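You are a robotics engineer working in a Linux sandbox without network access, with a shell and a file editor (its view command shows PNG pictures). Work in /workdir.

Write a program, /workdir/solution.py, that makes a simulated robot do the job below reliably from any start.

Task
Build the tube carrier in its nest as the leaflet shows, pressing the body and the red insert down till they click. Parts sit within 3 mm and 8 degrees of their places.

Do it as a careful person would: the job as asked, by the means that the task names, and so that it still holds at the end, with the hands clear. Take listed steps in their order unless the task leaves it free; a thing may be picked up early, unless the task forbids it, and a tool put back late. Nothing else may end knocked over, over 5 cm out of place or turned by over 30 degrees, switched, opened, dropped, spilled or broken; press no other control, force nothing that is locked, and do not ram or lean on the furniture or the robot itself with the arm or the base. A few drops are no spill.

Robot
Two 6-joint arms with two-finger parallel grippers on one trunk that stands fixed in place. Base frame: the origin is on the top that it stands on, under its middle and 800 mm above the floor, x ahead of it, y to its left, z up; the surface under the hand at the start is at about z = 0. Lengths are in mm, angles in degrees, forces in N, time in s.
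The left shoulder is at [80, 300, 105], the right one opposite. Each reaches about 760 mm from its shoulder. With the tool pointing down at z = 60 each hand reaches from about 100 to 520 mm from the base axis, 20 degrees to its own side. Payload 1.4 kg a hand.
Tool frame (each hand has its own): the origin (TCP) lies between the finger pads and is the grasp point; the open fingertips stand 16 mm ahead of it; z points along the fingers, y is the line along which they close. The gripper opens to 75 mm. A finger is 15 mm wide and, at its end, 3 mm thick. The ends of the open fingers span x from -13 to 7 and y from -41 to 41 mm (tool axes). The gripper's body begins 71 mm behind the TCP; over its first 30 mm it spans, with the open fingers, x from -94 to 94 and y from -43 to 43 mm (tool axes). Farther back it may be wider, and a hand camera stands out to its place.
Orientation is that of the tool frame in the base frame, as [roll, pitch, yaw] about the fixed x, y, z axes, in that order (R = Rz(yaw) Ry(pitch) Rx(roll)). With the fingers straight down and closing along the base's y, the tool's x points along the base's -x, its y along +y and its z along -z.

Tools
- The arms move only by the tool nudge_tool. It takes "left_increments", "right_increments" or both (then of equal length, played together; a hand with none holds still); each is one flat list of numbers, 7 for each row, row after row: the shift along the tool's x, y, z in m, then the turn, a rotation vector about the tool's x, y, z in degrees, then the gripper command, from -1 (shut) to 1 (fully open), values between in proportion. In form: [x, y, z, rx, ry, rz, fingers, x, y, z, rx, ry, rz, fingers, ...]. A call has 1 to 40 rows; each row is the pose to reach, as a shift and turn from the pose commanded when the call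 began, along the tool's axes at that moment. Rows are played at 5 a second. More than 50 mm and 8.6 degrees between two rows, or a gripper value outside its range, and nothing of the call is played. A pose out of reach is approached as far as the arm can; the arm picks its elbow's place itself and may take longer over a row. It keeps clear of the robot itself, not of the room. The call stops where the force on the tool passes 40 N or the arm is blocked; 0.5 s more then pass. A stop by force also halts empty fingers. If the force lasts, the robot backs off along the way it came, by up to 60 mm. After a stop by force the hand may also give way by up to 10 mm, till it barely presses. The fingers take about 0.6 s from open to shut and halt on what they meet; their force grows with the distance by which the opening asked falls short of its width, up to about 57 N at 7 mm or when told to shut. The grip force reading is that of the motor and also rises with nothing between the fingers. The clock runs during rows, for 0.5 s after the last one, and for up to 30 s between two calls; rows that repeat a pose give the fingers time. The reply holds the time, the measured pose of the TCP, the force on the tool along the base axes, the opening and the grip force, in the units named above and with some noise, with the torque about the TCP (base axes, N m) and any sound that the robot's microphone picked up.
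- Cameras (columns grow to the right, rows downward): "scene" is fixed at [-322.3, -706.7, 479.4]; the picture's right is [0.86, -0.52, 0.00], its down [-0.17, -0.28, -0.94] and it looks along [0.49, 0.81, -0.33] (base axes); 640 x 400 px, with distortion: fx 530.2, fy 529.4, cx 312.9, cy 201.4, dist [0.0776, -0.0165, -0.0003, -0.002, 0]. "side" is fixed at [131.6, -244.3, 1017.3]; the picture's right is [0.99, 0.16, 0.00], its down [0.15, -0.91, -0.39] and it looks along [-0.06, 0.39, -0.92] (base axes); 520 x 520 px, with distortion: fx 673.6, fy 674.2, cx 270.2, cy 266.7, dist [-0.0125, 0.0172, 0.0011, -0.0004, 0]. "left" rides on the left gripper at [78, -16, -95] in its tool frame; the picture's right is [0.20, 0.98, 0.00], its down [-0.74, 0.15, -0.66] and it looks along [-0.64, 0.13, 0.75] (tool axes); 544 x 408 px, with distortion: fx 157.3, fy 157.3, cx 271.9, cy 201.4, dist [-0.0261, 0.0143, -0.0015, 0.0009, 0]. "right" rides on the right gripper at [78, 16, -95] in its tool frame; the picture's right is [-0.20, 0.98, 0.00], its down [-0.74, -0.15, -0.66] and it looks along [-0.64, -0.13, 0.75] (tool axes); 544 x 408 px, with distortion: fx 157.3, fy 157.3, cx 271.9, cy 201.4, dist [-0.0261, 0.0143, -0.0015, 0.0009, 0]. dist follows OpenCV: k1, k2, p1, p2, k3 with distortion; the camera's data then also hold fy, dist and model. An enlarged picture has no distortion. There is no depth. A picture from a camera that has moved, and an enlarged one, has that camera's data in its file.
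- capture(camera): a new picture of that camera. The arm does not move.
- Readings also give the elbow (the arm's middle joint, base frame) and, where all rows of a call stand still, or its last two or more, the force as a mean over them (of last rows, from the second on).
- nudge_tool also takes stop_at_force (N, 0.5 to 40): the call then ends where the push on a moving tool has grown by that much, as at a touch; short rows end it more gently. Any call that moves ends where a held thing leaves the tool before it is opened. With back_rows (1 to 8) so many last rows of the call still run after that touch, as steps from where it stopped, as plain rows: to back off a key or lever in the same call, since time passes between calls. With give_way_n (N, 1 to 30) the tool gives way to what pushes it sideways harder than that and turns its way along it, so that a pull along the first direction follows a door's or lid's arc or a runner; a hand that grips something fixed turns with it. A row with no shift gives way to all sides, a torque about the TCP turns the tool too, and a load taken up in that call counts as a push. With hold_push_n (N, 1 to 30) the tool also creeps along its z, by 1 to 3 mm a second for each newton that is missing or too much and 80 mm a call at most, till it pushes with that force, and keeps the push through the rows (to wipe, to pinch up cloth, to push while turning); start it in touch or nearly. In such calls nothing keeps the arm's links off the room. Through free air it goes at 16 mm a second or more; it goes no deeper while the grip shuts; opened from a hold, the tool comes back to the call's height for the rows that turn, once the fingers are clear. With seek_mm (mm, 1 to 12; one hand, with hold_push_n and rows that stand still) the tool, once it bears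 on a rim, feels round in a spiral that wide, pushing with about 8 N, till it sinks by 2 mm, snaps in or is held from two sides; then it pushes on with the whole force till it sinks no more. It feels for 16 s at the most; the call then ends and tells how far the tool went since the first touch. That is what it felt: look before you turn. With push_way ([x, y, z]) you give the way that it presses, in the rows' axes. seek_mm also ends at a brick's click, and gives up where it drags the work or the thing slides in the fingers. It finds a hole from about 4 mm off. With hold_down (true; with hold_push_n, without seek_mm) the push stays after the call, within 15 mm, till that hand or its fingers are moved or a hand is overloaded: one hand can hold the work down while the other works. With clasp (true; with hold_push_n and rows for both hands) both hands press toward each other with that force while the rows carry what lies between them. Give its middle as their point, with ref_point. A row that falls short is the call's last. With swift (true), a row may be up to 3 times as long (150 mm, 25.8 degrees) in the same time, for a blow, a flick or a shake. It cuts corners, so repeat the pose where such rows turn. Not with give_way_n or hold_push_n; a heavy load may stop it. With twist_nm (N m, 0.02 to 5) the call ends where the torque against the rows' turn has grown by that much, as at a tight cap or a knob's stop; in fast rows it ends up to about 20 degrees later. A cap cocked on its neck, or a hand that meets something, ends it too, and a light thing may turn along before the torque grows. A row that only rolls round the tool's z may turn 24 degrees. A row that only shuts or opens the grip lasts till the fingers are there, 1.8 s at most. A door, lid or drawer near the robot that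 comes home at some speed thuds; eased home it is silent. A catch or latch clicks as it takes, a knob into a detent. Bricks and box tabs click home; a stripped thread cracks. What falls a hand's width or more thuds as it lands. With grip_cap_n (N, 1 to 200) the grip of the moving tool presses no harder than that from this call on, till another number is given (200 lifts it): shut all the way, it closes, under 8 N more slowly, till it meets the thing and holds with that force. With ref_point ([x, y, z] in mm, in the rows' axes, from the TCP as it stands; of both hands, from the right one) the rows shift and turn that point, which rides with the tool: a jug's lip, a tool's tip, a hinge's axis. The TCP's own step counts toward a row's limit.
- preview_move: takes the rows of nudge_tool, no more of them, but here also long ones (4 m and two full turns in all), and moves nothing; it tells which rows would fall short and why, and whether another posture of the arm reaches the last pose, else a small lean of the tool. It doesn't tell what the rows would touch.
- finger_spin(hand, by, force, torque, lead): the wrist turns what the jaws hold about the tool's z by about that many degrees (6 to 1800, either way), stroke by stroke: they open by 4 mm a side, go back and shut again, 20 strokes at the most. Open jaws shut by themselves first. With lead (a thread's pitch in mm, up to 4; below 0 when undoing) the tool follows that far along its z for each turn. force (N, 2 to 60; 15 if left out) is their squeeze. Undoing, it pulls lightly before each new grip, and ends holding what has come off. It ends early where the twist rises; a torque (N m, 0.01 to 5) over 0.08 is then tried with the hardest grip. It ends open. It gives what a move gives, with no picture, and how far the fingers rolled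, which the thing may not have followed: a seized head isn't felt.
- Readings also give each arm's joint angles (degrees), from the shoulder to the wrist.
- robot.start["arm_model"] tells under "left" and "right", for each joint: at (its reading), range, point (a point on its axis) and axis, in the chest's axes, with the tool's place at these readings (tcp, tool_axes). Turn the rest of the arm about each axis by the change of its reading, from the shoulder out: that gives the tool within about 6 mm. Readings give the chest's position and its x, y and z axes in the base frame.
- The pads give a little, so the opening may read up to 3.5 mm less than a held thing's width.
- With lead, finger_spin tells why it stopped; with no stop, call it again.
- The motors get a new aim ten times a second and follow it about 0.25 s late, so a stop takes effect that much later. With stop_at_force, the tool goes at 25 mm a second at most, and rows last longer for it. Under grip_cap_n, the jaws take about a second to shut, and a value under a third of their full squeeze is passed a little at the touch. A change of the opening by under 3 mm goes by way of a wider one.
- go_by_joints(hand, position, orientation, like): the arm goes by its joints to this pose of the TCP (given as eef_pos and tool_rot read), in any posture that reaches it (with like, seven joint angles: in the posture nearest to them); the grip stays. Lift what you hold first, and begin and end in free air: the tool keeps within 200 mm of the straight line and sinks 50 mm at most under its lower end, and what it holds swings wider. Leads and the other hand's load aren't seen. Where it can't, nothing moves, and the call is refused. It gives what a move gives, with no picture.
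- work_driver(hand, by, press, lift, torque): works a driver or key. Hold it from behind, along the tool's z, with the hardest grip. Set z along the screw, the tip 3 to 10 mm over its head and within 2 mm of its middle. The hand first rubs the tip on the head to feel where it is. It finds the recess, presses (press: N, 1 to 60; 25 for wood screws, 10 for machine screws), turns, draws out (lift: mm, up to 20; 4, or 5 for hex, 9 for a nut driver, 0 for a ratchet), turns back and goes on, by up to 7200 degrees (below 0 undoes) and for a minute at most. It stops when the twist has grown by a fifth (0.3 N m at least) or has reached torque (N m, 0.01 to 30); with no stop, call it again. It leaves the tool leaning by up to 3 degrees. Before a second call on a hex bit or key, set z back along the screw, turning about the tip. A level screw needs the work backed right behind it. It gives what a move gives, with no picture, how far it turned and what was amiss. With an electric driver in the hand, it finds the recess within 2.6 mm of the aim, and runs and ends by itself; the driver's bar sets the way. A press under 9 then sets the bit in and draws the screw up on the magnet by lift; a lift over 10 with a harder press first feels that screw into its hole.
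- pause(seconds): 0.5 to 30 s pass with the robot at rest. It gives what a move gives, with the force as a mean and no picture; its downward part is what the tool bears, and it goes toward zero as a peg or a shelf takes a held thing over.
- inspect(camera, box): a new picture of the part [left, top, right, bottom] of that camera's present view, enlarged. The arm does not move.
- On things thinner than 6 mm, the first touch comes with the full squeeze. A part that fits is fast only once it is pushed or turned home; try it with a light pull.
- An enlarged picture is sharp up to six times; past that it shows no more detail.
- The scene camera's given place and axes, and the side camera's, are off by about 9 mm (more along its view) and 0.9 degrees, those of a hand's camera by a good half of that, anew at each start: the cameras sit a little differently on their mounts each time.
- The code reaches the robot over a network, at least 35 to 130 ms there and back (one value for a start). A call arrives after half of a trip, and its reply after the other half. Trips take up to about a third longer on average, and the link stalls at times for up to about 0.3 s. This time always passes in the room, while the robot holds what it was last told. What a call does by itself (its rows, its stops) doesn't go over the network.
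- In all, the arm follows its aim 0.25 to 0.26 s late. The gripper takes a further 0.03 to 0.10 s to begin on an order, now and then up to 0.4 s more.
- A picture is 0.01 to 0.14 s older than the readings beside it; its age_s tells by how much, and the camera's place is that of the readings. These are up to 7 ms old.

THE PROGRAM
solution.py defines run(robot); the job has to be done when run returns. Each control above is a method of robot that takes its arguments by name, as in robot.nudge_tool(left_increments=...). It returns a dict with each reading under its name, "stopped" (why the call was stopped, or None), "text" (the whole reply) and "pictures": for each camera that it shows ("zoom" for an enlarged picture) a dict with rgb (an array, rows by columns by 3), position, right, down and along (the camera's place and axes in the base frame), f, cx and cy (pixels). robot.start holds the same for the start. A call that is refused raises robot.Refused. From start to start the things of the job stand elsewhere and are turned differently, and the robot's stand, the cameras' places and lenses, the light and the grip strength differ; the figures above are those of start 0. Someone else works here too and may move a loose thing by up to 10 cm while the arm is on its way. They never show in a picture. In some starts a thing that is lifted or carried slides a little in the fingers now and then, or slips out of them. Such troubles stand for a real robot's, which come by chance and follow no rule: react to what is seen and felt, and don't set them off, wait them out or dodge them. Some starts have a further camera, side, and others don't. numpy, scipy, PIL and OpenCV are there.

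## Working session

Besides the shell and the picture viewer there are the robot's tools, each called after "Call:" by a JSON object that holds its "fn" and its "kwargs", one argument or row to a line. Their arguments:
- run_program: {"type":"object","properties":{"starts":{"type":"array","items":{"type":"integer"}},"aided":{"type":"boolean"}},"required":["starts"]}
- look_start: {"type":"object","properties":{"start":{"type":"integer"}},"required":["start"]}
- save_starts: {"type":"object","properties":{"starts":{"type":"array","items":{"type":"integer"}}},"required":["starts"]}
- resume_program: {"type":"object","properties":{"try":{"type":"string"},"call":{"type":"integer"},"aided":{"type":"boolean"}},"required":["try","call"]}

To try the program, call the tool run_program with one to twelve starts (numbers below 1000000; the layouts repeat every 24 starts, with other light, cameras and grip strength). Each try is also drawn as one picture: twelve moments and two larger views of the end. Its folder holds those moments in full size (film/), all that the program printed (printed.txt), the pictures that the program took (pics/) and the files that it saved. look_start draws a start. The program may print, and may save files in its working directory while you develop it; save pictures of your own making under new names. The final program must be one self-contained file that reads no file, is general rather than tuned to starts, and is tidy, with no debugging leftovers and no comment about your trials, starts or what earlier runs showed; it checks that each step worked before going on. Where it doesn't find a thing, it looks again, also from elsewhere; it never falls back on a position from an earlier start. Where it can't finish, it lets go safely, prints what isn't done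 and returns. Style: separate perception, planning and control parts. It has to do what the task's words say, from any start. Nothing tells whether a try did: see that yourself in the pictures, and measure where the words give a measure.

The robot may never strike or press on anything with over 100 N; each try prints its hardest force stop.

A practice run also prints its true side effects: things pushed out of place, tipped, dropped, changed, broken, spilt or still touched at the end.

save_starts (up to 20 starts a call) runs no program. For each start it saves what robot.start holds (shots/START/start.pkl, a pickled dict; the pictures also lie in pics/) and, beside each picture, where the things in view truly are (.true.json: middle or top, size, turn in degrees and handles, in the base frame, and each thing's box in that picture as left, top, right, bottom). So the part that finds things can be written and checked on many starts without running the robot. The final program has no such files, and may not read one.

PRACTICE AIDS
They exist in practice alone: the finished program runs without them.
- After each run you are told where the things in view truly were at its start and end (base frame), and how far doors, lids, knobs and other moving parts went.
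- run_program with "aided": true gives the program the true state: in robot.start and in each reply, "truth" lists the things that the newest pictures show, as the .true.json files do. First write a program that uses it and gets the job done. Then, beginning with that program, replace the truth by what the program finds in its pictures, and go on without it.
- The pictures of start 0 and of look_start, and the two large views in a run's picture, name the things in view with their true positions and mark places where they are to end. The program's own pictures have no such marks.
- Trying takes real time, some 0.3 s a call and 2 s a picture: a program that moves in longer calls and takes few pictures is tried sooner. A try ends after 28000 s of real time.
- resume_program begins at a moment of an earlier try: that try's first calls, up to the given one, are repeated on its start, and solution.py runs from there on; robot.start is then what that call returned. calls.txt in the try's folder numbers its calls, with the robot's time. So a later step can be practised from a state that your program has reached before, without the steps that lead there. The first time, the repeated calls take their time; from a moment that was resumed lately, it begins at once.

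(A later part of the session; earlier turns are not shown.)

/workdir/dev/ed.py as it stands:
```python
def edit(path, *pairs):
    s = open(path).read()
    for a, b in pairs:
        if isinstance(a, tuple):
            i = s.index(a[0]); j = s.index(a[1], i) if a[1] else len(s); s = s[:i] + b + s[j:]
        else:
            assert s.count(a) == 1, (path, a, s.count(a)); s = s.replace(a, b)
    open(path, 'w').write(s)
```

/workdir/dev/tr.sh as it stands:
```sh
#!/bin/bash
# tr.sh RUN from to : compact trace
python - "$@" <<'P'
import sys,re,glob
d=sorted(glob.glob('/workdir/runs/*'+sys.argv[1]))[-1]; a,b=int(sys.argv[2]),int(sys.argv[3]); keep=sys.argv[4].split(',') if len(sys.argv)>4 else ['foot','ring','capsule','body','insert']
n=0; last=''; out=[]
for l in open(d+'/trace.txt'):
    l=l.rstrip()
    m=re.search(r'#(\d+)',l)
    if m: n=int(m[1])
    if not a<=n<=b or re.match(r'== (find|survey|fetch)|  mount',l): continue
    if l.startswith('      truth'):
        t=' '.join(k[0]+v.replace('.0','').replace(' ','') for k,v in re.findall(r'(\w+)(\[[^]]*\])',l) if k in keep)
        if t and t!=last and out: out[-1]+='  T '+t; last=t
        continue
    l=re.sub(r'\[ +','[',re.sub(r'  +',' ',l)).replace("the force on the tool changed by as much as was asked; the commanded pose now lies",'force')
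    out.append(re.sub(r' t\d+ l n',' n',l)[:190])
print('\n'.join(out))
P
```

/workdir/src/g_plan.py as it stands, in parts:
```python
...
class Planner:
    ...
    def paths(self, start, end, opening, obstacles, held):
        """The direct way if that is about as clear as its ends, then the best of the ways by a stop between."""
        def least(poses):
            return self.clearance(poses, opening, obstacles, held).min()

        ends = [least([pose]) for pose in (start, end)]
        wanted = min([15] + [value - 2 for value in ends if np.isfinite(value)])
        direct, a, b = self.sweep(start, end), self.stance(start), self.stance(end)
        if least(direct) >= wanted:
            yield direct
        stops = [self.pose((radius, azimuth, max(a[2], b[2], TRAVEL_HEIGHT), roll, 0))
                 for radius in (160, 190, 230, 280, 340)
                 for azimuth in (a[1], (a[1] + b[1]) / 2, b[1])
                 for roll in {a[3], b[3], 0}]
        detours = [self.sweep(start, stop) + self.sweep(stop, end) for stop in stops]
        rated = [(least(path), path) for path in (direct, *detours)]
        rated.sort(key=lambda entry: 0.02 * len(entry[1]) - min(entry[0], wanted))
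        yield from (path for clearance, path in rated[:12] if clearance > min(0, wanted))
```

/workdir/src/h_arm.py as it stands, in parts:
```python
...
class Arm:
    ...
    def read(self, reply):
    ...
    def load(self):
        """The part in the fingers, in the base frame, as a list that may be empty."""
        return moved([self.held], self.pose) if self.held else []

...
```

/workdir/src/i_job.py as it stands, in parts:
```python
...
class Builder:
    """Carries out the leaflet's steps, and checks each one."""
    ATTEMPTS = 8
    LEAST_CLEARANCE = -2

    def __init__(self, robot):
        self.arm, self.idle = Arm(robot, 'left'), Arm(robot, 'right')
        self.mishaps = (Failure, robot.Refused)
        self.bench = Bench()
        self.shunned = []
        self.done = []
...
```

```bash
cd /workdir && python - <<'E'
exec(open('dev/ed.py').read())
edit('src/g_plan.py',("for radius in (160, 190, 230, 280, 340)","for radius in (130, 160, 190, 230, 280, 340)"))
edit('src/i_job.py',("ATTEMPTS = 8","ATTEMPTS = 12"))
E
dev/tr.sh 034_start51 256 360 insert,body | cut -c1-220
```

```text
 #256 look nest p[111.4 -18. 11.2] lean[2.4 5.1] sup 0.83 | foot [0.3 -0.3 -0. ] 0.75 | ring [0.4 -0.3 9. ] 0.00 | capsule [0.5 0.5 9. ] 0.00 || held body p[0.8 -0. 29.8] lean[0.1 -0.1] sup 
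 #257 n1 d[-0. 0. 4.] g0 -> p[115.1 -15.4 58.6] F[-0.1 -0.2 2.8] op31.6  T b[134,-1,39] i[158,-106,14]
 #258 n1 d[-0. 0. 4.] g0 -> p[115.3 -15.5 57.8] F[-0.4 -0.6 0.9] op31.6 {'heard': 'snap'}  T b[134,-1,38] i[158,-106,14]
 #259 n2 d[0. -0. 0.] g44 -> p[115.2 -16.2 57. ] F[0.1 1.4 0.5] op43.7  T b[133,-1,38] i[158,-106,14]
 #260 n2 d[0. -0.4 -30. ] g44 -> p[114.8 -12.4 77.2] F[0.4 -0.1 -0.5] op43.7
 #261 look nest p[111. -18.6 11.8] lean[2.8 5.3] sup 0.83 | foot [0.3 -0.2 -0. ] 0.41 | body [0.5 -0.8 17. ] 0.78
 #262 n2 d[-1.7 -2. -27.7] g44 -> p[116.1 -11.4 105.3] F[-0.2 -1. -0.8] op43.7
== add insert #262 t333
== pick insert #262 t333
== get_over insert #262 t333
 way [431.3 -79.1 105. 9.6 5.2] clear 34 merit 17 open 42
 #264 n4 d[-114.5 6.9 6.8] g42 -> p[140.3 -125.8 109.1] F[-0.6 2.5 -1. ] op42.4
 #266 look nest p[112.3 -21.6 4.4] lean[2.8 5.2] sup 0.56 | foot [0.7 -0.8 0. ] 0.59 | body [0.6 -1. 17. ] 0.63
 #267 recognise near [141. -125.6 27.2] -> insert p[135. -126.7 7.9] lean[2.4 5.5] sup 0.80 axis [0.4 1. 9.9] mid [135.6 -125.4 21.8] ev 42 OK
 refreshed trunk trunk p[0. 0. 0.] lean[0. 0.] sup 0.00 clutter [] leaflet [226. 305.9 7. ]
 way [430.4 -79.7 105. 29.5 2.7] clear 46 merit 17 open 42
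 #269 n8 d[3.8 -2. 3.9] g42 -> p[139.1 -120.5 105.1] F[-1.6 2.1 -1.1] op42.4
== grip #269 t355
 #270 look insert p[135.6 -126.4 9.1] lean[2.5 5.6] sup 0.77 in tool [2.8 2.1 96.2]
 #271 n2 d[2. 2.5 32.2] g42 -> p[139.4 -120.8 69.9] F[-0.6 0.8 -0.7] op42.4
 #272 n1 d[0.1 -0.9 -2.9] g42 -> p[138.4 -120.2 71.2] F[-0.1 0. 0.5] op42.4
 #273 n1 d[-0.6 -0.5 -1.6] g42 -> p[138.4 -121.2 75. ] F[-0.4 0.1 -0.3] op42.4
 #274 look insert p[136.3 -124.5 8.6] lean[2.3 5.8] sup 0.69 in tool [1.5 1.7 66.5]
 #275 n1 d[0.9 1.7 15.5] g42 -> p[138. -121.3 59.5] F[-0.2 0.2 0.6] op42.4
 #276 n1 d[0.2 0.6 0.1] g42 -> p[138.2 -121.2 59.5] F[0.8 -1.7 1.1] op42.4
 #277 look insert p[137.1 -123.5 8.3] lean[2.2 5.7] sup 0.66 in tool [0.8 1.8 51.2]
 #278 n1 d[0.4 1.3 2.8] g42 -> p[139. -121.5 57.1] F[-0.1 -0.4 0.2] op42.4
 #279 n1 d[0.8 0.9 0.4] g42 -> p[138.2 -120.3 55.6] F[-0.1 -0.7 -0.4] op42.4
 #280 n1 d[-0.2 0.6 -1.1] g42 -> p[138.7 -119.6 55.8] F[0. -0.7 -0.5] op42.4
 #281 look insert p[137.9 -123.2 8. ] lean[2.1 5.8] sup 0.62 in tool [-0.5 0.9 47.9]
 #282 n5 d[-1. 0.9 9.4] g42 feel -> p[139.7 -120.1 50.5] F[0.8 0.1 1. ] op42.4
 #283 n1 d[0.1 0.3 4.1] g42 -> p[139.9 -121.7 47.5] F[0. -0.7 0.2] op42.4
 #284 n1 d[1. 0.6 1. ] g42 -> p[138.6 -120.4 44.8] F[0.6 -1.7 0.9] op42.4
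 #285 n1 d[-0.4 0.5 -1.6] g42 -> p[139.4 -119.4 44.1] F[-0.7 0.9 -0.4] op42.4
 #286 look insert p[138.2 -122. 7.7] lean[2.2 5.8] sup 0.70 in tool [0.2 0.4 36.5]
 #287 n2 d[-0.3 0.4 -2. ] g42 feel -> p[140.3 -118.7 44.5] F[0.2 0.4 0. ] op42.4
 #288 n1 d[-0.2 -0.5 -1.6] g42 -> p[139.8 -117.9 45.2] F[-0.3 0.5 -0.7] op42.4
 #289 n1 d[-0.8 -0.6 -0.8] g42 -> p[140.3 -119. 47.7] F[0. 1.7 -0.3] op42.4
 #290 n1 d[0.1 -0.1 1.6] g42 -> p[140.6 -119.1 47.7] F[1.3 0.2 0.2] op42.4
 #291 look insert p[138.5 -122.1 8. ] lean[2.2 5.9] sup 0.70 in tool [0.8 -0.2 39.9]
 #292 n1 d[0.3 -0.2 1.4] g42 feel -> p[140.1 -119.5 47.7] F[-0.8 0.2 0.9] op42.4
 #293 n1 d[0.2 0.3 1.3] g42 -> p[140.1 -120.1 46.8] F[-0.3 -0.5 -0.3] op42.4
 #294 n1 d[0.5 0.5 0.4] g42 -> p[140.1 -120.1 46.8] F[-0.3 -1. -0.5] op42.4
 #295 n1 d[0.5 0.5 0.4] g42 -> p[140.4 -118.3 44.2] F[-0.2 0. -0.8] op42.4
 #296 look insert p[138.7 -122. 8.2] lean[2.2 5.9] sup 0.67 in tool [-0.3 -0.8 36.2]
 #297 n2 d[0. 0. 0.] g0 -> p[140.1 -117.9 43.5] F[-0.3 0.4 -0.2] op26.0  T b[133,-1,38] i[159,-106,14]
 shut True op 26.0 want 26.4 upright pitch -1
 #298 n1 d[0.4 0.2 -20. ] g0 -> p[140.6 -116.3 62. ] F[-0.1 -0.8 -0.2] op26.0  T b[133,-1,38] i[160,-104,32]
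 #299 look || held insert p[-0.6 -0.4 35.6] lean[0.8 0.6] sup 0.64
 #300 n3 d[-1.5 -3.6 -42.8] g0 -> p[142.1 -116.4 108.7] F[-1.1 2. -2.2] op26.0  T b[133,-1,38] i[161,-105,80]
== place insert #300 t384
 #302 n6 d[92.7 44. -7.1] g0 -> p[115.5 -17.1 106. ] F[0.4 0.2 0.6] op26.0  T b[133,-1,38] i[135,-4,79]
== put_in insert #302 t387
 #303 look nest p[109.2 -21.6 11.2] lean[2.9 5.2] sup 0.89 | foot [0.4 -0.8 0. ] 0.73 | body [0.4 -0.7 17. ] 0.84 || held insert p[-0.6 -0.4 35.6] lean[0.7 0.5] sup 0.68 at [1.4 -4. 59.4] le
 #304 n1 d[3.5 -0.3 -6.5] g0 -> p[114.5 -14.4 111.3] F[-0.6 -0.5 0.6] op26.0  T b[133,-1,38] i[134,-2,84]
 #305 n1 d[0.8 0.3 -1.1] g0 -> p[114.3 -13.4 112.6] F[-0.4 -1.5 0.2] op26.0  T b[133,-1,38] i[134,-1,85]
 #306 look nest p[108.4 -21.8 12.1] lean[2.8 5.3] sup 0.82 | foot [0.4 -0.9 0. ] 0.75 | body [0.4 -0.8 17. ] 0.82 || held insert p[-0.6 -0.4 35.6] lean[0.8 0.5] sup 0.65 at [0.7 -1. 65.4] le
 #307 n1 d[0.3 0. 12.4] g0 -> p[113.6 -12.9 101.2] F[-0.2 -1.3 1.1] op26.0  T b[133,-1,38] i[133,0,74]
 #308 n1 d[-0.9 -0.2 1. ] g0 -> p[113.9 -13.1 101.1] F[-0.3 -0.4 -0.3] op26.0  T b[133,-1,38] i[133,-1,74]
 #309 n1 d[-0.8 -0.4 0.9] g0 -> p[113.7 -13.2 101.1] F[-0.3 -0.2 -1.1] op26.0
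 #310 look nest p[109.3 -21. 11.9] lean[2.9 5.4] sup 0.80 | foot [0.4 -0.9 0. ] 0.70 | body [0.4 -0.8 17. ] 0.81 || held insert p[-0.7 -0.4 35.6] lean[0.8 0.5] sup 0.66 at [-0.3 -0.6 54.1] l
 #311 n1 d[-0.2 0.5 3.5] g0 -> p[113.9 -15.1 98.3] F[-0.9 -0.7 -0.4] op26.0  T b[133,-1,38] i[133,-2,71]
 #312 n1 d[1. 0.4 0.7] g0 -> p[113.5 -14. 96.5] F[-0.1 0.1 -0.3] op26.0  T b[133,-1,38] i[133,-1,69]
 #313 n1 d[0. 0.4 -1.1] g0 -> p[113.5 -13.7 96.6] F[0.1 0.1 0.7] op26.0
 #314 look nest p[109.3 -20.5 11.8] lean[2.8 5.3] sup 0.82 | foot [0.4 -0.9 0. ] 0.73 | body [0.5 -0.8 17. ] 0.82 || held insert p[-0.7 -0.4 35.6] lean[0.8 0.5] sup 0.64 at [-0.1 -1.1 49.6] 
 #315 n12 d[-0.2 0.5 23.1] g0 feel -> p[114.2 -14.6 77.3] F[-0.5 0.1 0.6] op25.9  T b[133,-1,38] i[133,-2,51]
 #316 look nest p[110.5 -19.4 11.1] lean[2.8 5.3] sup 0.83 | foot [0.3 -0.9 0. ] 0.75 | body [0.4 -0.9 17. ] 0.88 || held insert p[-0.6 -0.4 35.7] lean[0.7 0.5] sup 0.71 at [0.2 -1.4 30.8] l
 #317 n3 d[0.3 0.3 4.3] g0 feel -> p[113.8 -14.4 73.7] F[0.2 0.1 1.5] op25.9  T b[133,-1,38] i[133,-1,47]
 #318 look nest p[110.4 -19.4 10.8] lean[2.8 5.4] sup 0.82 | foot [0.2 -0.9 0. ] 0.75 | body [0.3 -1. 17. ] 0.87 || held insert p[-0.6 -0.4 35.7] lean[0.7 0.5] sup 0.67 at [0.1 -1. 27.5] lea
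 #319 n2 d[0. -0. 0.] g38 -> p[113.9 -14. 71.8] F[-0.9 -1. 0.5] op37.6
 #320 n2 d[0.6 0.1 -30. ] g38 -> p[115.5 -11.7 97.9] F[0.5 0.9 -0.7] op37.6
== recover #320 t413
 #321 n2 d[0. 0. 0.] g50 -> p[115.6 -11.6 99.3] F[-1.3 0. -0.1] op49.6
== pick insert #321 t414
== get_over insert #321 t414
 #323 recognise near [113.3 -15.3 63.6] -> insert p[112. -18.8 39.3] lean[2.7 5.7] sup 0.81 axis [0.5 1. 9.9] mid [112.7 -17.4 53.2] ev 37 OK
 way [320.1 -80.3 107.6 -0.6 5.2] clear 7 merit 8 open 42
 #325 n1 d[-4. -2.8 -7.9] g42 -> p[115.6 -16. 106.5] F[-0.2 -1.2 -0.5] op42.6
 #327 look nest p[109.2 -21.6 12. ] lean[2.9 5.3] sup 0.82 | foot [0.2 -1. 0. ] 0.72 | body [0.2 -1. 17. ] 0.55
 #328 recognise near [112.7 -17.4 53.2] -> insert p[110.7 -20. 39.8] lean[2.7 5.6] sup 0.83 axis [0.5 1. 9.9] mid [111.4 -18.6 53.7] ev 40 OK
 refreshed trunk trunk p[0. 0. 0.] lean[0. 0.] sup 0.00 clutter [] leaflet [226. 305.9 7. ]
 way [321.1 -80.6 108.1 -0.6 5.2] clear 7 merit 7 open 42
 #330 n1 d[-0.3 -3.2 -1.4] g42 -> p[113.7 -16.4 107.3] F[0.5 -0.2 -0.5] op42.6
== grip #330 t456
 #331 look insert p[109.8 -20. 40.1] lean[2.8 5.6] sup 0.81 in tool [2.9 -0.3 67.3]
 #332 n1 d[1.7 -0.1 3.4] g42 -> p[113.2 -15.9 105.7] F[0.2 -1.7 0.3] op42.6
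 #333 n1 d[1.4 0.1 1.8] g42 -> p[112.3 -13.9 104.1] F[0.2 -0.2 0.3] op42.6
 #334 look insert p[109.9 -19.9 40.4] lean[2.8 5.5] sup 0.79 in tool [0.5 0.6 64. ]
 #335 n1 d[0.4 0.7 12.9] g42 -> p[113.3 -15.8 94.2] F[-1.1 -0.1 0.7] op42.6
 #336 n1 d[1. -0.4 3. ] g42 -> p[111.8 -15.2 90.8] F[0.9 0.5 0.4] op42.6
 #337 look insert p[110.4 -19.2 39.8] lean[2.8 5.5] sup 0.75 in tool [1.4 1.1 51.1]
 #338 n1 d[0.6 0.8 2.6] g42 -> p[112.1 -14.7 88.3] F[-0.1 0. 0.8] op42.6
 #339 look insert p[110.8 -18.9 39.9] lean[3.1 5.6] sup 0.76 in tool [1. 1. 48.6]
 #340 n6 d[0.5 1. 10.1] g42 feel -> p[111.8 -16.3 78.6] F[0.4 0.4 0.4] op42.6
 #341 n1 d[0.8 0.7 0.3] g42 -> p[111.9 -14.5 76.8] F[0. -0.1 0.7] op42.6
 #342 n1 d[-0.7 0.3 -1.3] g42 -> p[111.7 -14.1 76.4] F[0.3 -0.1 -0.3] op42.6
 #343 n1 d[-1.1 0.4 -1.7] g42 -> p[113.1 -14.4 78.1] F[-0.3 2.4 -1. ] op42.6
 #344 look insert p[112.4 -17.2 39.4] lean[3. 5.4] sup 0.73 in tool [1.1 1.2 38.8]
 #345 n2 d[0. -0. 0.] g0 -> p[112.5 -14.5 78.4] F[0.3 -0.9 0.7] op25.5  T b[132,-1,38] i[132,-1,48]
 shut True op 25.5 want 26.4 upright pitch 1
== place insert #345 t470
 #346 n1 d[0.1 -0. 4. ] g0 -> p[112.4 -15.3 77.4] F[-0.5 0.2 2.8] op25.5  T b[132,-1,38] i[132,-1,47]
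 #347 n1 d[0.1 -0. 4. ] g0 -> p[112.9 -15. 76.5] F[1. 0.4 0.1] op25.5 {'heard': 'snap'}
 #348 n2 d[-0. 0. 0.] g38 -> p[112.1 -15.9 73.6] F[0.9 0.2 0.2] op37.6  T b[132,-1,38] i[132,-1,46]
 #349 n2 d[-0.5 0.1 -30. ] g38 -> p[112.8 -12.6 96.6] F[-0.5 0.5 -1.4] op37.6
 #350 look nest p[110. -20.5 12.7] lean[2.8 5.5] sup 0.78 | foot [-0.5 -0.9 0. ] 0.68 | body [-0.4 -0.9 17. ] 0.88 | insert [-0.4 -0.8 26. ] 0.82
 #351 n1 d[-0.8 -0.5 -8.3] g38 -> p[112.1 -12.9 106. ] F[0.1 0.6 -0.6] op37.6
== withdraw #351 t478
== recover #351 t478
 #352 n2 d[0. 0. 0.] g50 -> p[113.5 -14. 107.2] F[-0.6 0. 0. ] op49.7
 #354 n8 d[165.9 103.7 -40.4] g75 -> p[191.5 169.5 126.7] F[0.5 0.2 1.1] op74.5
```

```bash
cd /workdir && dev/tr.sh 034_start52 44 64 | cut -c1-220; grep -n "truth" runs/034_start52/trace.txt | grep ring | tail -2; dev/tr.sh 034_start51 128 150 capsule | cut -c1-200
```

```text
 #44 look nest p[179.1 154.6 8.5] lean[2.6 0.5] sup 0.90 || held foot p[-0.3 -0. 21.7] lean[-0.3 -0.4] sup 0.68 at [-1.5 0.8 25.3] lean [0.5 -0.1]
 #45 n1 d[-1.1 0.8 12.3] g0 -> p[180.9 155.8 44.8] F[-0.2 -0.4 0.4] op36.0  T f[182,151,30] r[53,68,6] c[111,142,6] b[222,241,15] i[190,342,14]
 #46 n1 d[-0.2 -0.2 1.7] g0 -> p[181.4 154.7 43. ] F[0. -0.6 -0.3] op36.0  T f[183,150,28] r[53,68,6] c[111,142,6] b[222,241,15] i[190,342,14]
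 #47 n1 d[0.6 -0.1 -0.1] g0 -> p[181.4 155.3 42.9] F[1.2 1.3 0. ] op36.0
 #48 look nest p[179.7 154.2 8.7] lean[2.4 0.6] sup 0.90 || held foot p[-0.3 0. 21.7] lean[-0.2 -0.4] sup 0.73 at [0.2 0.3 12.5] lean [0.5 0.1]
 #49 n1 d[-0.1 -0.2 2. ] g0 -> p[181. 155.8 40.5] F[0.2 0.3 0.6] op36.0  T f[183,151,25] r[53,68,6] c[111,142,6] b[222,241,15] i[190,342,14]
 #50 n1 d[-0.5 -0.3 -0.4] g0 -> p[180.8 155.8 40.2] F[-0.7 0.1 -0.7] op36.0  T f[182,151,25] r[53,68,6] c[111,142,6] b[222,241,15] i[190,342,14]
 #51 n1 d[-0.6 -0.2 -0.7] g0 -> p[180.4 156. 39.9] F[0. 0.6 -0.2] op36.0
 #52 look nest p[179.4 154.3 8.7] lean[2.4 0.6] sup 0.88 || held foot p[-0.3 0. 21.7] lean[-0.2 -0.3] sup 0.68 at [-0.5 1. 9.5] lean [0.7 -0.2]
 #53 n1 d[-0.7 -0.2 0. ] g0 -> p[180.4 156. 39.9] F[0.7 0.4 0.4] op36.0
 #54 n1 d[-0.7 -0.2 0. ] g0 -> p[181.4 154.9 40.3] F[0.3 0. -0.4] op36.0  T f[183,150,25] r[53,68,6] c[111,142,6] b[222,241,15] i[190,342,14]
 #55 look nest p[179.6 154.2 8.6] lean[2.4 0.6] sup 0.88 || held foot p[-0.4 0. 21.8] lean[-0.2 -0.4] sup 0.71 at [0.4 0. 10. ] lean [0.7 -0.1]
 #56 n5 d[0.2 -0.2 9.8] g0 feel -> p[182.3 152.2 34.5] F[0.7 1. 1.7] op36.0  T f[185,148,20] r[53,68,6] c[111,142,6] b[222,241,15] i[190,342,14]
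 #57 look nest p[179.6 153.6 8.1] lean[2.4 0.7] sup 0.88 || held foot p[-0.4 0. 21.7] lean[-0.1 -0.3] sup 0.72 at [1.6 -2.2 4.7] lean [0.4 0.3]
 #58 n3 d[2.7 0.2 4.5] g0 feel -> p[179.9 155.1 29.9] F[0.5 1. 0.3] op36.0 {'stopped': "stopped in row 3 (left hand): force on the row's line, as far along as the tool got"}  T f[182,151,15] r[53,68,6] c[111,142,6] b[222
 #59 look nest p[179.7 153.9 8.2] lean[2.8 0.4] sup 0.83 || held foot p[-0.4 -0. 21.8] lean[-0. -0.3] sup 0.68 at [-0.7 0.4 -0.1] lean [0.1 0.6]
 #60 n2 d[-0. 0. -0.] g48 -> p[180. 154.2 29.4] F[-0.4 0.3 -0.6] op47.8
 #61 n2 d[0. -0.5 -30. ] g48 -> p[180.5 153.8 56.8] F[-0.6 0.1 -0.3] op47.8
 #62 look nest p[178.6 154.5 8.6] lean[2.8 0.2] sup 0.87 | foot [-0.8 0.6 -0. ] 0.77
 #63 n3 d[1.1 -2.8 -48.1] g48 -> p[180.4 155.6 104.6] F[0. 1.3 -0.8] op47.8
== add ring #63 t65
== pick ring #63 t65
== get_over ring #63 t65
 way [222.3 -91.8 105. 128.8 -22.4] clear 21 merit 7 open 40
568:      truth foot[182.0, 150.0, 15.0] ring[181.0, 150.0, 21.0] capsule[181.0, 150.0, 21.0] body[182.0, 150.0, 38.0] insert[182.0, 150.0, 46.0]
570:      truth foot[182.0, 150.0, 15.0] ring[181.0, 150.0, 21.0] capsule[181.0, 150.0, 21.0] body[182.0, 150.0, 38.0] insert[182.0, 150.0, 46.0]
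 #128 n2 d[-0.2 -0.5 -30. ] g35 -> p[115. -10.2 72.7] F[-0.6 -0.1 0. ] op34.9  T c[196,-33,6]
 #129 look nest p[111.9 -18.4 13.1] lean[2.7 5.4] sup 0.85 | foot [0.2 -0.4 0. ] 0.87 | ring [0. -0.4 9. ] 0.68
 #130 n2 d[-2.5 -2.9 -32.1] g35 -> p[114.7 -11.1 103.5] F[-1. 0.9 -0.4] op34.9
== add capsule #130 t165
== pick capsule #130 t165
== get_over capsule #130 t165
 way [373. -70.9 105. -0.2 4. ] clear 37 merit 18 open 28
 #132 n3 d[-61.5 49.9 -1.3] g28 -> p[181. -55. 110.2] F[-1.2 1.8 -0.6] op27.8
 #133 n1 d[2.5 2.3 4.9] g28 -> p[182.2 -52.3 104.8] F[0.5 -1.6 0.1] op27.8
 #135 look nest p[115.8 -20.5 9.6] lean[2. 4.7] sup 0.90 | foot [0.3 -0.4 0. ] 0.90 | ring [0.3 -0.3 9. ] 0.66
 #136 look capsule p[177.6 -54.7 5.1] lean[1.6 4.5] sup 0.78 in tool [6.1 -1.5 99.6]
 #137 identify [('insert', 0.92), ('body', 0.92), ('foot', 0.92), ('ring', 0.87)] [139. -133. 0.] -> insert p[139.1 -125.7 14. ] lean[2.1 6.3] sup 0.81
 refreshed trunk trunk p[0. 0. 0.] lean[0. 0.] sup 0.00 clutter [] leaflet [205.5 312.8 5.1]
 way [372.8 -71.5 105. 9.7 3.2] clear 30 merit 17 open 28
 #139 n2 d[0.2 -3.9 -0.1] g28 -> p[180.6 -52.6 105.2] F[0.9 -1.8 0. ] op27.8
== grip #139 t176
 #140 look capsule p[177.3 -54.9 4. ] lean[1.9 4.6] sup 0.77 in tool [5.5 1.7 101.1]
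 #141 n3 d[4.3 2.3 53.1] g28 -> p[180.6 -52.7 55.4] F[0.9 -0.4 0.8] op27.8  T c[215,-88,6]
 #142 n1 d[1.5 -0.4 3.5] g28 -> p[179.7 -50.7 50.5] F[0.5 -0.1 -0.1] op27.8
 #143 n1 d[-0.3 -0.8 -1.3] g28 -> p[179.3 -50.8 50.5] F[0.6 0.1 -0.5] op27.8
 #144 look capsule p[181.5 -47.6 0.7] lean[1.9 4.6] sup 0.01 in tool [4.6 6.2 49.3]
#144 !! grip: the capsule has moved
== recover #144 t179
 #145 n2 d[0. 0. -0.] g40 -> p[178.7 -50.8 49.7] F[0.2 -0.3 -0.1] op39.9
 #146 n3 d[-3.2 -3. -55.1] g40 -> p[177.6 -48.6 99.8] F[0.3 0.1 -0.8] op39.9
== pick capsule #146 t182
== get_over capsule #146 t182
 #148 identify [('capsule', 0.93), ('body', 0.56)] [197. -116. 0.] -> capsule p[193.2 -108.9 10.9] lean[1.3 5.7] sup 0.73
 way [428.5 -71.8 105. 49.7 0.9] clear 27 merit 16 open 28
 #150 n7 d[-59.4 -13. -1.7] g28 -> p[194.3 -108.3 110.2] F[-0.6 3.1 -1.4] op28.4
```

```bash
cd /workdir && cat src/a_base.py src/c_fit.py
```

```text
"""Builds the tube carrier in its nest: foot, brass ring, blue capsule, body, red insert.

The arm's readings are only good to some millimetres and degrees, so every fine move is steered by the hand
camera: the outlines of the fingers and of the turned parts are fitted to enlarged pictures, and the hand is
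moved by the difference that it sees. Lengths are in mm, angles in degrees, forces in N.
"""
from dataclasses import dataclass, replace
from functools import partial

import cv2
import numpy as np
from numpy.lib.stride_tricks import sliding_window_view
from scipy.ndimage import gaussian_filter1d, maximum_filter
from scipy.spatial import KDTree
from scipy.spatial.transform import Rotation


# ======================================================================================================
# Geometry
# ======================================================================================================

X, Y, Z = np.eye(3)


def unit(v):
    return v / np.maximum(np.linalg.norm(v, axis=-1, keepdims=True), 1e-12)


def turn(axis, angle):
    return Rotation.from_rotvec(np.asarray(axis, float) * angle, degrees=True).as_matrix()


def rotation_vector(matrix):
    return Rotation.from_matrix(matrix).as_rotvec(degrees=True)


def angle_between(a, b):
    return float(np.degrees(np.arccos(np.clip(unit(a) @ unit(b), -1, 1))))


def lean(start, end):
    """The shortest rotation that takes one direction to another."""
    return turn(unit(np.cross(start, end + 1e-9 * X)), angle_between(start, end))


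def wrap(angle):
    return (angle + 180) % 360 - 180


def level_distance(a, b):
    return float(np.hypot(a[0] - b[0], a[1] - b[1]))


def polar(radius, azimuth, z=0.0):
    return np.array([radius * np.cos(np.radians(azimuth)), radius * np.sin(np.radians(azimuth)), z])


class Pose:
    """A place p and axes R (as columns)."""

    def __init__(self, p=(0, 0, 0), R=None):
        self.p = np.array(p, float)
        self.R = np.eye(3) if R is None else Rotation.from_matrix(R).as_matrix()

    @property
    def axis(self):
        return self.R[:, 2]

    def __matmul__(self, other):
        return Pose(self.outer(other.p), self.R @ other.R)

    def inverse(self):
        return Pose(-self.p @ self.R, self.R.T)

    def outer(self, points):
        return np.asarray(points, float) @ self.R.T + self.p

    def inner(self, points):
        return (np.asarray(points, float) - self.p) @ self.R

    def shifted(self, shift):
        return Pose(self.p + shift, self.R)

    def toward(self, other, share):
        twist = rotation_vector(other.R @ self.R.T)
        return Pose(self.p + share * (other.p - self.p), turn(twist, share) @ self.R)

    def gap(self, other):
        """Distance and angle to another pose."""
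        return np.linalg.norm(other.p - self.p), np.linalg.norm(rotation_vector(other.R @ self.R.T))


def upward(pose):
    """The way up from a part: along its axis if it stands on either end, else plumb."""
    return pose.axis * np.sign(pose.axis[2]) if abs(pose.axis[2]) > 0.9 else Z


def off_line(offset, direction):
    return float(np.linalg.norm(np.cross(offset, unit(direction))))


class Failure(Exception):
    """A step that cannot be completed."""


# ======================================================================================================
# Perception: fitting outlines to pictures
# ======================================================================================================

class View:
    """A picture without distortion, and the pose of its camera (axes: right, down, along)."""

    def __init__(self, picture, pose):
        self.pose = pose
        self.focal = picture['f']
        self.centre = np.array([picture['cx'], picture['cy']])
        rgb = picture['rgb']
        self.size = np.array(rgb.shape[1::-1])
        self.clear = np.ones(rgb.shape[:2], np.uint8)
        if picture.get('dist') is not None:
            ideal = camera_matrix({**picture, 'fy': self.focal})
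            maps = cv2.initUndistortRectifyMap(camera_matrix(picture), np.array(picture['dist'], float), None, ideal,
                                               rgb.shape[1::-1], cv2.CV_32FC1)
            rgb = cv2.remap(rgb, *maps, cv2.INTER_CUBIC, borderMode=cv2.BORDER_REPLICATE)
            self.clear = self.shows(np.dstack(maps)).astype(np.uint8)
        self.rgb, self.fields = rgb.astype(np.float32), {}

    def coarse_edges(self, tint):
        """The edge field at half the picture's size. The edges of a tint, if one is given, count most."""
        if tint not in self.fields:
            small = np.log(cv2.pyrDown(self.rgb) + 20)
            field = edge_field(small, 0.8, 0.024)
            if tint:
                field = 0.3 * field + 0.7 * edge_field(small @ np.float32(tint), 0.6, 0.06)
            self.fields[tint] = field * self.clear[::2, ::2]
        return self.fields[tint]

    def project(self, points):
        local = self.pose.inner(points)
        return local[..., :2] / np.maximum(local[..., 2:], 1) * self.focal + self.centre

    def slopes(self, points):
        """How each point's pixel moves with the point (n x 2 x 3)."""
        local = self.pose.inner(points)
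        rows = self.pose.R.T
        return self.focal * (rows[:2] - (local[:, :2] / local[:, 2:])[:, :, None] * rows[2]) / local[:, 2, None, None]

    def normals(self, points, tangents):
        return unit(np.einsum('nij,nj->ni', self.slopes(points), tangents))[:, ::-1] * (1, -1)

    def cover(self, points):
        """Notes that the hull of these points hides what lies behind it."""
        cv2.fillConvexPoly(self.clear, cv2.convexHull(self.project(points).astype(np.int32)), 0)

    def discount(self, points):
        """Notes that the edges at these points are spoken for."""
        for column, row in self.project(points).round():
            cv2.circle(self.clear, (int(column), int(row)), 3, 0, -1)
        self.fields = {}

    def shows(self, pixels):
        inside = np.all((pixels > 3) & (pixels < self.size - 4), axis=-1)
        column, row = np.moveaxis(np.clip(pixels, 0, self.size - 1).astype(int), -1, 0)
        return inside & (self.clear[row, column] > 0)

    def colours(self, pixels):
        pixels = pixels.astype(np.float32)
        return cv2.remap(self.rgb, pixels[..., 0], pixels[..., 1], cv2.INTER_LINEAR, borderMode=cv2.BORDER_REPLICATE)


def camera_matrix(picture):
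    return np.array([[picture['f'], 0, picture['cx']], [0, picture.get('fy', picture['f']), picture['cy']], [0, 0, 1]])


@dataclass
class Solid:
    """A shape at a pose. The slack is how far it may be from there, along its own axes (mm) and in lean (degrees).
    After a fit it tells how much of its outline was visible, and as its support the share of that on an edge."""
    shape: object
    pose: Pose
    slack: tuple = (10, 10, 10)
    lean_slack: float = 5.0
    support: float = 0.0
    visible: float = 0.0

    @classmethod
    def about(cls, shape, middle, axis=Z, **options):
        return cls(shape, Pose(middle - shape.height / 2 * axis, lean(Z, axis)), **options)

    @property
    def evidence(self):
        return (self.support - 0.45) * self.visible

    @property
    def middle(self):
        return self.pose.outer(self.shape.height / 2 * Z)

    @property
    def extent(self):
        """How far it extends from its middle: sideways, and up or down."""
        tilt = np.radians(angle_between(self.pose.axis, upward(self.pose)))
        along, radius = self.shape.height / 2, self.shape.radius
        return np.hypot(radius, along * np.sin(tilt)), along * abs(np.cos(tilt)) + radius * np.sin(tilt)

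    @property
    def footing(self):
        """The point under its middle on which it rests."""
        return self.middle - self.extent[1] * upward(self.pose)

    def outline(self, view, others=()):
        """Points and tangents of the edges that neither itself nor the other solids hide."""
        points, tangents = self.shape.edges(self.pose.inner(view.pose.p))
        points, tangents = self.pose.outer(points), tangents @ self.pose.R.T
        if isinstance(self.shape, Turned):
            steps = np.r_[np.geomspace(0.4, 8, 14), np.arange(9.5, 110, 1.5)].astype(np.float32)
            for solid in (self, *others):
                starts = solid.pose.inner(points).T.astype(np.float32)
                ways = (unit(view.pose.p - points) @ solid.pose.R).T.astype(np.float32)
                rays = starts[..., None] + ways[..., None] * steps[:40 if solid is self else None]
                seen = ~solid.shape.contains(np.moveaxis(rays, 0, -1)).any(axis=1)
                points, tangents = points[seen], tangents[seen]
        return points, tangents


def moved(solids, motion):
    return [replace(solid, pose=motion @ solid.pose) for solid in solids]


def support(solids):
    return np.average([solid.support for solid in solids], weights=[solid.visible + 1e-6 for solid in solids])


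def edge_field(logarithms, blur, faint):
    """Edge directions as doubled-angle vectors, of length near 1 at clear edges and near 0 elsewhere."""
    smooth = cv2.GaussianBlur(logarithms, (0, 0), blur)
    gx, gy = (np.atleast_3d(cv2.Sobel(smooth, cv2.CV_32F, *order) / 8) for order in ((1, 0), (0, 1)))
    xx, yy, xy = (gx * gx).sum(axis=2), (gy * gy).sum(axis=2), (gx * gy).sum(axis=2)
    return np.array([xx - yy, 2 * xy]) / (xx + yy + faint ** 2)


def distinctness(pixels, width):
    """Weights that are low where several edges of an outline crowd together within a width in pixels."""
    pairs = KDTree(pixels).query_pairs(3 * width, output_type='ndarray')
    nearness = np.exp(-0.5 * ((pixels[pairs[:, 0]] - pixels[pairs[:, 1]]) ** 2).sum(axis=1) / width ** 2)
    crowd = 1 + np.bincount(pairs.ravel(), np.repeat(nearness, 2), len(pixels))
    return np.minimum(1, (2 / crowd) ** 2)


def match_outline(windows, pixels, normals, weights):
    """How well an outline agrees with the edge field, for all shifts within the field's windows."""
    u, v = np.round(pixels).astype(int).T
    inside = (u >= 0) & (u < windows.shape[2]) & (v >= 0) & (v < windows.shape[1])
    nx, ny = normals.T
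    shares = (np.array([nx * nx - ny * ny, 2 * nx * ny]) * weights / weights.sum())[:, inside]
    return np.tensordot(shares.astype(np.float32), windows[:, v[inside], u[inside]])


def search(view, solids, across, along, others=()):
    """Moves the solids together to where their outline fits best, within so many mm across and along the view."""
    outlines = [solid.outline(view, [s for s in (*solids, *others) if s is not solid]) for solid in solids]
    points, tangents = (np.concatenate(part) for part in zip(*outlines))
    if len(points) < 20:
        return solids
    middle = points.mean(axis=0)
    ray, depth = unit(middle - view.pose.p), view.pose.inner(middle)[2]
    weights = distinctness(view.project(points), view.focal / depth)
    keep = slice(None, None, 1 + len(points) // 300)
    points, tangents, weights = points[keep], tangents[keep], weights[keep]
    span = int(np.ceil(across * view.focal / depth / 2))
    field = np.pad(view.coarse_edges(solids[0].shape.tint), ((0,), (2 * span,), (2 * span,)))
    windows = sliding_window_view(field, (2 * span + 1,) * 2, axis=(1, 2))
    best, best_shift = -np.inf, None
    for offset in np.linspace(-along, along, 1 + 2 * int(np.ceil(along / depth / 0.025))):
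        tried = points + offset * ray
        score = match_outline(windows, view.project(tried) / 2 + span, view.normals(tried, tangents), weights)
        row, column = np.unravel_index(score.argmax(), score.shape)
        if score.max() > best:
            step = 2 * view.pose.inner(middle + offset * ray)[2] / view.focal
            best, best_shift = score.max(), offset * ray + view.pose.R @ (column - span, row - span, 0) * step
    return moved(solids, Pose(best_shift))


def find_edges(view, pixels, normals, reach):
    """For each pixel: the offset along its normal to the likeliest edge near it, and how clear that edge is (0..1)."""
    steps = np.arange(-reach - 3, reach + 3.01, 0.5)
    across = pixels[:, None] + steps[:, None] * normals[:, None]
    along = normals[:, None, ::-1] * (1, -1)
    profile = sum(view.colours(across + side * along) for side in (-1.5, 0, 1.5)) / 3
    slope = 2 * np.linalg.norm(gaussian_filter1d(profile, 1.4, axis=1, order=1), axis=2)
    before, here, after = slope[:, :-2], slope[:, 1:-1], slope[:, 2:]
    peak = (here > before) & (here >= after)
    offset = steps[1:-1] + np.where(peak, 0.25 * (after - before) / np.maximum(2 * here - after - before, 1e-6), 0)
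    clarity = here ** 2 / (here ** 2 + 25)
    merit = np.where(peak, clarity * np.exp(-2 * (offset / reach) ** 2), 0)
    pick = np.arange(len(pixels)), merit.argmax(axis=1)
    return offset[pick], np.where((merit[pick] > 0.05) & view.shows(pixels), clarity[pick], 0)


def skew(v):
    return np.cross(np.eye(3), v)


def refine(view, solids, others=(), anchor=None):
    """Fits the solids' poses to the edges in the picture. Each is tied by its slack to the one before it, and the
    first to the anchor or to where it is."""
    fitted = [replace(solid, support=0.0, visible=0.0) for solid in solids]
    ties = [anchor or solids[0].pose] + [a.pose.inverse() @ b.pose for a, b in zip(solids, solids[1:])]
    outlines = []
    for round_, reach in enumerate((6, 5, 4, 3, 3, 2, 2, 2)):
        if round_ % 4 == 0:
            outlines = []
            for solid in fitted:
                points, tangents = solid.outline(view, [s for s in (*fitted, *others) if s is not solid])
                weights = distinctness(view.project(points), view.focal / view.pose.inner(solid.pose.p)[2])
                outlines.append((solid.pose.inner(points), tangents @ solid.pose.R, weights))
        rows, misses = [], []
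        for i, (solid, (points, tangents, weights)) in enumerate(zip(fitted, outlines)):
            own = slice(6 * i, 6 * i + 6)
            if len(points):
                points = solid.pose.outer(points)
                normals = view.normals(points, tangents @ solid.pose.R.T)
                offsets, clarity = find_edges(view, view.project(points), normals, reach)
                pull = np.einsum('ni,nij->nj', normals, view.slopes(points))
                weight = np.sqrt(clarity * weights) / (1 + (offsets / (0.3 * reach)) ** 2)
                row = np.zeros((len(points), 6 * len(solids)))
                row[:, own] = np.hstack([pull, np.radians(np.cross(points - solid.pose.p, pull))])
                rows.append(row * weight[:, None])
                misses.append(offsets * weight)
                solid.support = float(np.average(clarity * (np.abs(offsets) < 1), weights=weights))
                solid.visible = weights.sum()
            home = fitted[i - 1].pose @ ties[i] if i else ties[0]
            row = np.zeros((6, 6 * len(solids)))
            row[:, own] = np.eye(6)
            if i:
                row[:, 6 * i - 6:6 * i] = -np.eye(6)
                row[:3, 6 * i - 3:6 * i] = np.radians(skew(home.p - fitted[i - 1].pose.p))
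            scale = np.kron(np.eye(2), home.R.T) / np.r_[solid.slack, [solid.lean_slack] * 3][:, None]
            rows.append(scale @ row)
            misses.append(scale @ np.r_[home.p - solid.pose.p, rotation_vector(home.R @ solid.pose.R.T)])
        step = np.linalg.lstsq(np.vstack(rows), np.concatenate(misses), rcond=None)[0].reshape(-1, 6)
        for solid, move in zip(fitted, step):
            solid.pose = Pose(solid.pose.p + move[:3], turn(move[3:], 1) @ solid.pose.R)
    return fitted


def best_fit(view, solids, across, along, others=()):
    """Finds solids that belong together. A doubtful fit is tried anew from several depths and leans, and with each
    ill-fitting solid of a group slid sideways on the one under it."""
    best = refine(view, search(view, solids, across, along, others), others)
    if 0.3 < support(best) < 0.85:
        found = moved(solids, best[0].pose @ solids[0].pose.inverse())
        top = found[-1].pose.outer(found[-1].shape.height * Z)
        starts = [moved(found, Pose(depth * unit(top - view.pose.p))) for depth in (-3, -1.5, 1.5, 3)]
        for azimuth in (0, 90, 180, 270):
            leaning = Pose(top, turn(polar(1, azimuth), min(3, solids[0].lean_slack))) @ Pose(-top)
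            starts.append(search(view, moved(found, leaning), 2, 8, others))
        best = max([best] + [refine(view, start, others) for start in starts], key=support)
    for i in range(1, len(best)):
        if best[i].support < 0.6:
            under, over, pose = best[:i], best[i:], best[i].pose
            shift, ray = search(view, over, 2, 0, [*under, *others])[0].pose.p - pose.p, pose.p - view.pose.p
            slid = moved(over, Pose(shift - ray * (shift @ pose.axis) / (ray @ pose.axis)))
            best = max(best, refine(view, under + slid, others), key=support)
    return best


def tint_of(view, solid):
    """How much more of its tint there is within a solid's outline than in the picture as a whole."""
    tint = np.log(view.rgb + 20) @ np.float32(solid.shape.tint)
    hull = cv2.convexHull(view.project(solid.outline(view)[0]).astype(np.int32))
    return cv2.mean(tint, cv2.fillConvexPoly(np.zeros_like(view.clear), hull, 1))[0] - np.median(tint)


def best_resting(view, shape, middle, doubt, others):
    """Tries a part in all the ways in which it may rest near a point, and keeps the one that explains most edges."""
    def attempt(middle, axis, across, along):
        guess = Solid.about(shape, middle, axis, slack=(8, 8, 8), lean_slack=8)
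        return refine(view, search(view, search(view, [guess], across, along, others), 3, along, others), others)[0]

    def likeliest(solids):
        return sorted(solids, key=lambda solid: -solid.evidence)

    fits = likeliest(attempt(middle, axis, doubt, 14) for axis in shape.restings())[:3]
    senses = (1,) if shape.reversible else (1, -1)
    for fit in fits[:2]:
        axes = [fit.pose.R @ polar(0.12, azimuth, 1) for azimuth in range(0, 360, 90)] + [fit.pose.axis]
        fits += [attempt(fit.middle, unit(sense * axis), 4, 8) for axis in axes for sense in senses]
    return likeliest(best_fit(view, [fit], 3, 8, others)[0] for fit in likeliest(fits)[:2])[0]
```

```bash
cd /workdir && cat src/d_detect.py; ls shots | head -40; ls shots/0 shots/0/pics 2>/dev/null
```

```text
# ======================================================================================================
# Perception: finding things on the table
# ======================================================================================================

TABLE_CORNER, TABLE_SIZE = np.array([-130, -270]), (620, 940)
TOP_RIMS = {'nest': (20.15, 26.55), 'foot': (13.4, 18.5), 'ring': (7.2, 11.7), 'capsule': (5.7,), 'body': (11, 16),
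            'insert': (7, 10.5, 13.3)}


def plan_view(view, height, slant):
    """The picture's logarithm laid on a level plane at 1 mm a pixel, where that is seen with no more than a given
    slant, and the place of its first pixel."""
    x, y = np.meshgrid(*(np.arange(n, dtype=np.float32) + start for n, start in zip(TABLE_SIZE, TABLE_CORNER)))
    pixels = view.project(np.dstack([x, y, np.full_like(x, height)]))
    seen = view.shows(pixels) & (np.hypot(x - view.pose.p[0], y - view.pose.p[1]) < slant * (view.pose.p[2] - height))
    left, top, columns, rows = cv2.boundingRect(seen.astype(np.uint8))
    part = np.s_[top:top + rows + 1, left:left + columns + 1]
    return np.log(view.colours(pixels[part]) + 20), seen[part], TABLE_CORNER + (left, top)


def annulus(radius, width):
    """A soft ring of unit weight, and the doubled angle of its normal."""
    size = int(radius + 3 * width) + 1
    y, x = np.mgrid[-size:size + 1, -size:size + 1]
    ring = np.exp(-0.5 * ((np.hypot(x, y) - radius) / width) ** 2)
    return (ring / ring.sum()).astype(np.float32), (2 * np.arctan2(y, x)).astype(np.float32)


def roundness(field, radius, width):
    """For each pixel: how well the edges on a ring about it run along that ring."""
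    ring, angle = annulus(radius, width)
    return cv2.filter2D(field[0], -1, ring * np.cos(angle)) + cv2.filter2D(field[1], -1, ring * np.sin(angle))


def tint_contrast(plan, shape):
    """For each pixel: how much more of a part's tint there is within its radius than around it."""
    tint = plan @ np.float32(shape.tint)
    inside, around = annulus(0.7 * shape.radius, 1.5)[0], annulus(shape.radius + 7, 1.5)[0]
    return cv2.filter2D(tint, -1, inside) - cv2.filter2D(tint, -1, around)


def peaks(score, least, spacing, corner, height):
    """The scores and points of a plan's local maxima, the highest first."""
    rows, columns = np.nonzero((score > least) & (score == maximum_filter(score, spacing)))
    found = [(float(score[row, column]), np.r_[corner + (column, row), height]) for row, column in zip(rows, columns)]
    return sorted(found, key=lambda peak: -peak[0])


@dataclass
class Hint:
    """A place in a wide picture that looks like the top of an upright thing."""
    name: str
    score: float
    base: np.ndarray

    @property
    def top(self):
        return self.base + SHAPES[self.name].height * Z


def hints_of(view, name):
    """Where the rims and the colour of a thing's top face show in a wide picture."""
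    shape, base = SHAPES[name], NEST_PLATE * (name == 'nest')
    plan, seen, corner = plan_view(view, base + shape.height, slant=1.6)
    field = edge_field(plan, 0.8, 0.02)
    score = np.max([np.mean([roundness(field, scale * radius, 0.8) for radius in TOP_RIMS[name]], axis=0)
                    for scale in (0.9, 0.95, 1, 1.05, 1.1)], axis=0)
    if shape.tint:
        score = 0.6 * score + np.clip(tint_contrast(plan, shape), -0.3, 0.4)
    return [Hint(name, *peak) for peak in peaks(score * seen, 0.5, 21, corner, base)]


def blobs_of(view, shape):
    """Points at which a wide picture shows something of a part's size and colour, however it may lie."""
    height, radius = 0.8 * shape.radius, np.hypot(shape.radius, 0.35 * shape.height)
    plan, seen, corner = plan_view(view, height, slant=1.4)
    score = roundness(edge_field(plan, 0.8, 0.02) * seen, radius, 0.15 * radius) * radius / 6
    if shape.tint:
        score = 0.4 * np.tanh(score) + np.tanh(1.5 * tint_contrast(plan, shape))
    return [point for _, point in peaks(score * seen, 0.7, 27, corner, height)]


def sightings(view):
    """The round things in a wide picture: for each, the hints at what it may be, the best one first."""
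    groups = []
    for hint in sorted((hint for name in TOP_RIMS for hint in hints_of(view, name)), key=lambda hint: -hint.score):
        for group in groups:
            if off_line(hint.top - group[0].top, hint.top - view.pose.p) < 0.8 * SHAPES[group[0].name].radius:
                group.append(hint)
                break
        else:
            groups.append([hint])
    return groups


@dataclass
class Leaflet:
    """The leaning leaflet, as an obstacle: the frame's y runs along its lower edge and x points behind it."""
    frame: Pose
    span: tuple
    WIDTH, HEIGHT, SLOPE = 420, 270, 0.505

    def distance(self, points):
        x, y, z = np.moveaxis(self.frame.inner(points), -1, 0)
        before = (self.SLOPE * z - x) / np.hypot(1, self.SLOPE)
        outside = np.stack([before, self.span[0] - y, y - self.span[1], z - self.HEIGHT])
        return np.linalg.norm(np.maximum(outside, 0), axis=0) + np.minimum(outside.max(axis=0), 0)

    def agrees_with(self, other, point):
        apart = self.frame.inner(point)[0] - other.frame.inner(point)[0]
        return abs(apart) < 45 and self.frame.gap(other.frame)[1] < 10


def find_leaflet(view, origin):
    """The leaflet by its lower edge: the nearest long straight line across the table, ahead of a point on it. What
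    is hidden of that line counts to it."""
    plan, seen, corner = plan_view(view, origin[2], slant=2.4)
    field = np.dstack([*edge_field(plan, 1.2, 0.015), seen]).astype(np.float32)
    offsets, steps = np.arange(130, 420), np.arange(-520, 420, 4)
    window, lines = Leaflet.WIDTH // 4, []
    for yaw in np.arange(-32, 32, 0.5):
        frame = Pose(origin, turn(Z, yaw))
        first = frame.outer((offsets[0], steps[0], 0))[:2] - corner
        warp = np.column_stack([4 * frame.R[:2, 1], frame.R[:2, 0], first])
        turned = cv2.warpAffine(field, warp, (len(steps), len(offsets)), flags=cv2.INTER_LINEAR | cv2.WARP_INVERSE_MAP)
        agreement = np.maximum(turned @ polar(1, 2 * yaw), 0)
        sums = np.cumsum(turned[..., 2] * (agreement - 0.3), axis=1)
        sums = sums[:, window:] - sums[:, :-window]
        lines += [(sums[i].max(), yaw, offsets[i], sums[i]) for i in np.nonzero(sums.max(axis=1) > 10)[0]]
    if not lines:
        return None
    best, yaw, _, _ = max(lines, key=lambda line: line[0])
    parallel = [line for line in lines if line[1] == yaw and line[0] > 0.6 * best]
    score, _, offset, row = min(parallel, key=lambda line: line[2])
    starts = steps[:-window][row > score - 2]
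    return Leaflet(Pose(origin, turn(Z, yaw)) @ Pose(offset * X), (starts.min(), starts.max() + Leaflet.WIDTH))


0
1
10
11
12
13
14
15
16
17
18
19
2
20
21
22
23
3
4
5
6
7
8
9
shots/0:
pics
start.pkl

shots/0/pics:
000_left.json
000_left.png
000_left.true.json
000_right.json
000_right.png
000_right.true.json
000_scene.json
000_scene.png
000_scene.true.json
000_side.json
000_side.png
000_side.true.json
```

```bash
cd /workdir && python - <<'E'
import json,cv2,numpy as np,glob
ims=[]
for s in range(24):
    best=None
    for cam in ('left','right','scene','side'):
        try: T=json.load(open(f'shots/{s}/pics/000_{cam}.true.json'))
        except: continue
        T=T if isinstance(T,list) else T.get('things',T)
        for t in T:
            if 'leaf' in t['name']:
                b=t['box']; a=(b[2]-b[0])*(b[3]-b[1])
                if cam=='scene': best=(a,cam,b)
    if not best: print(s,'none',[t['name'] for t in T]); continue
    im=cv2.imread(f'shots/{s}/pics/000_{best[1]}.png'); b=[max(0,int(v)) for v in best[2]]
    ims.append(cv2.resize(im[b[1]:b[3],b[0]:b[2]],(260,220),interpolation=cv2.INTER_CUBIC))
if ims:
    ims+= [np.zeros_like(ims[0])]*(-len(ims)%6)
    cv2.imwrite('dev/a.png',np.vstack([np.hstack(ims[i:i+6]) for i in range(0,len(ims),6)]))
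E
```

```text
Traceback (most recent call last):
  File "<stdin>", line 11, in <module>
KeyError: 'box'
```

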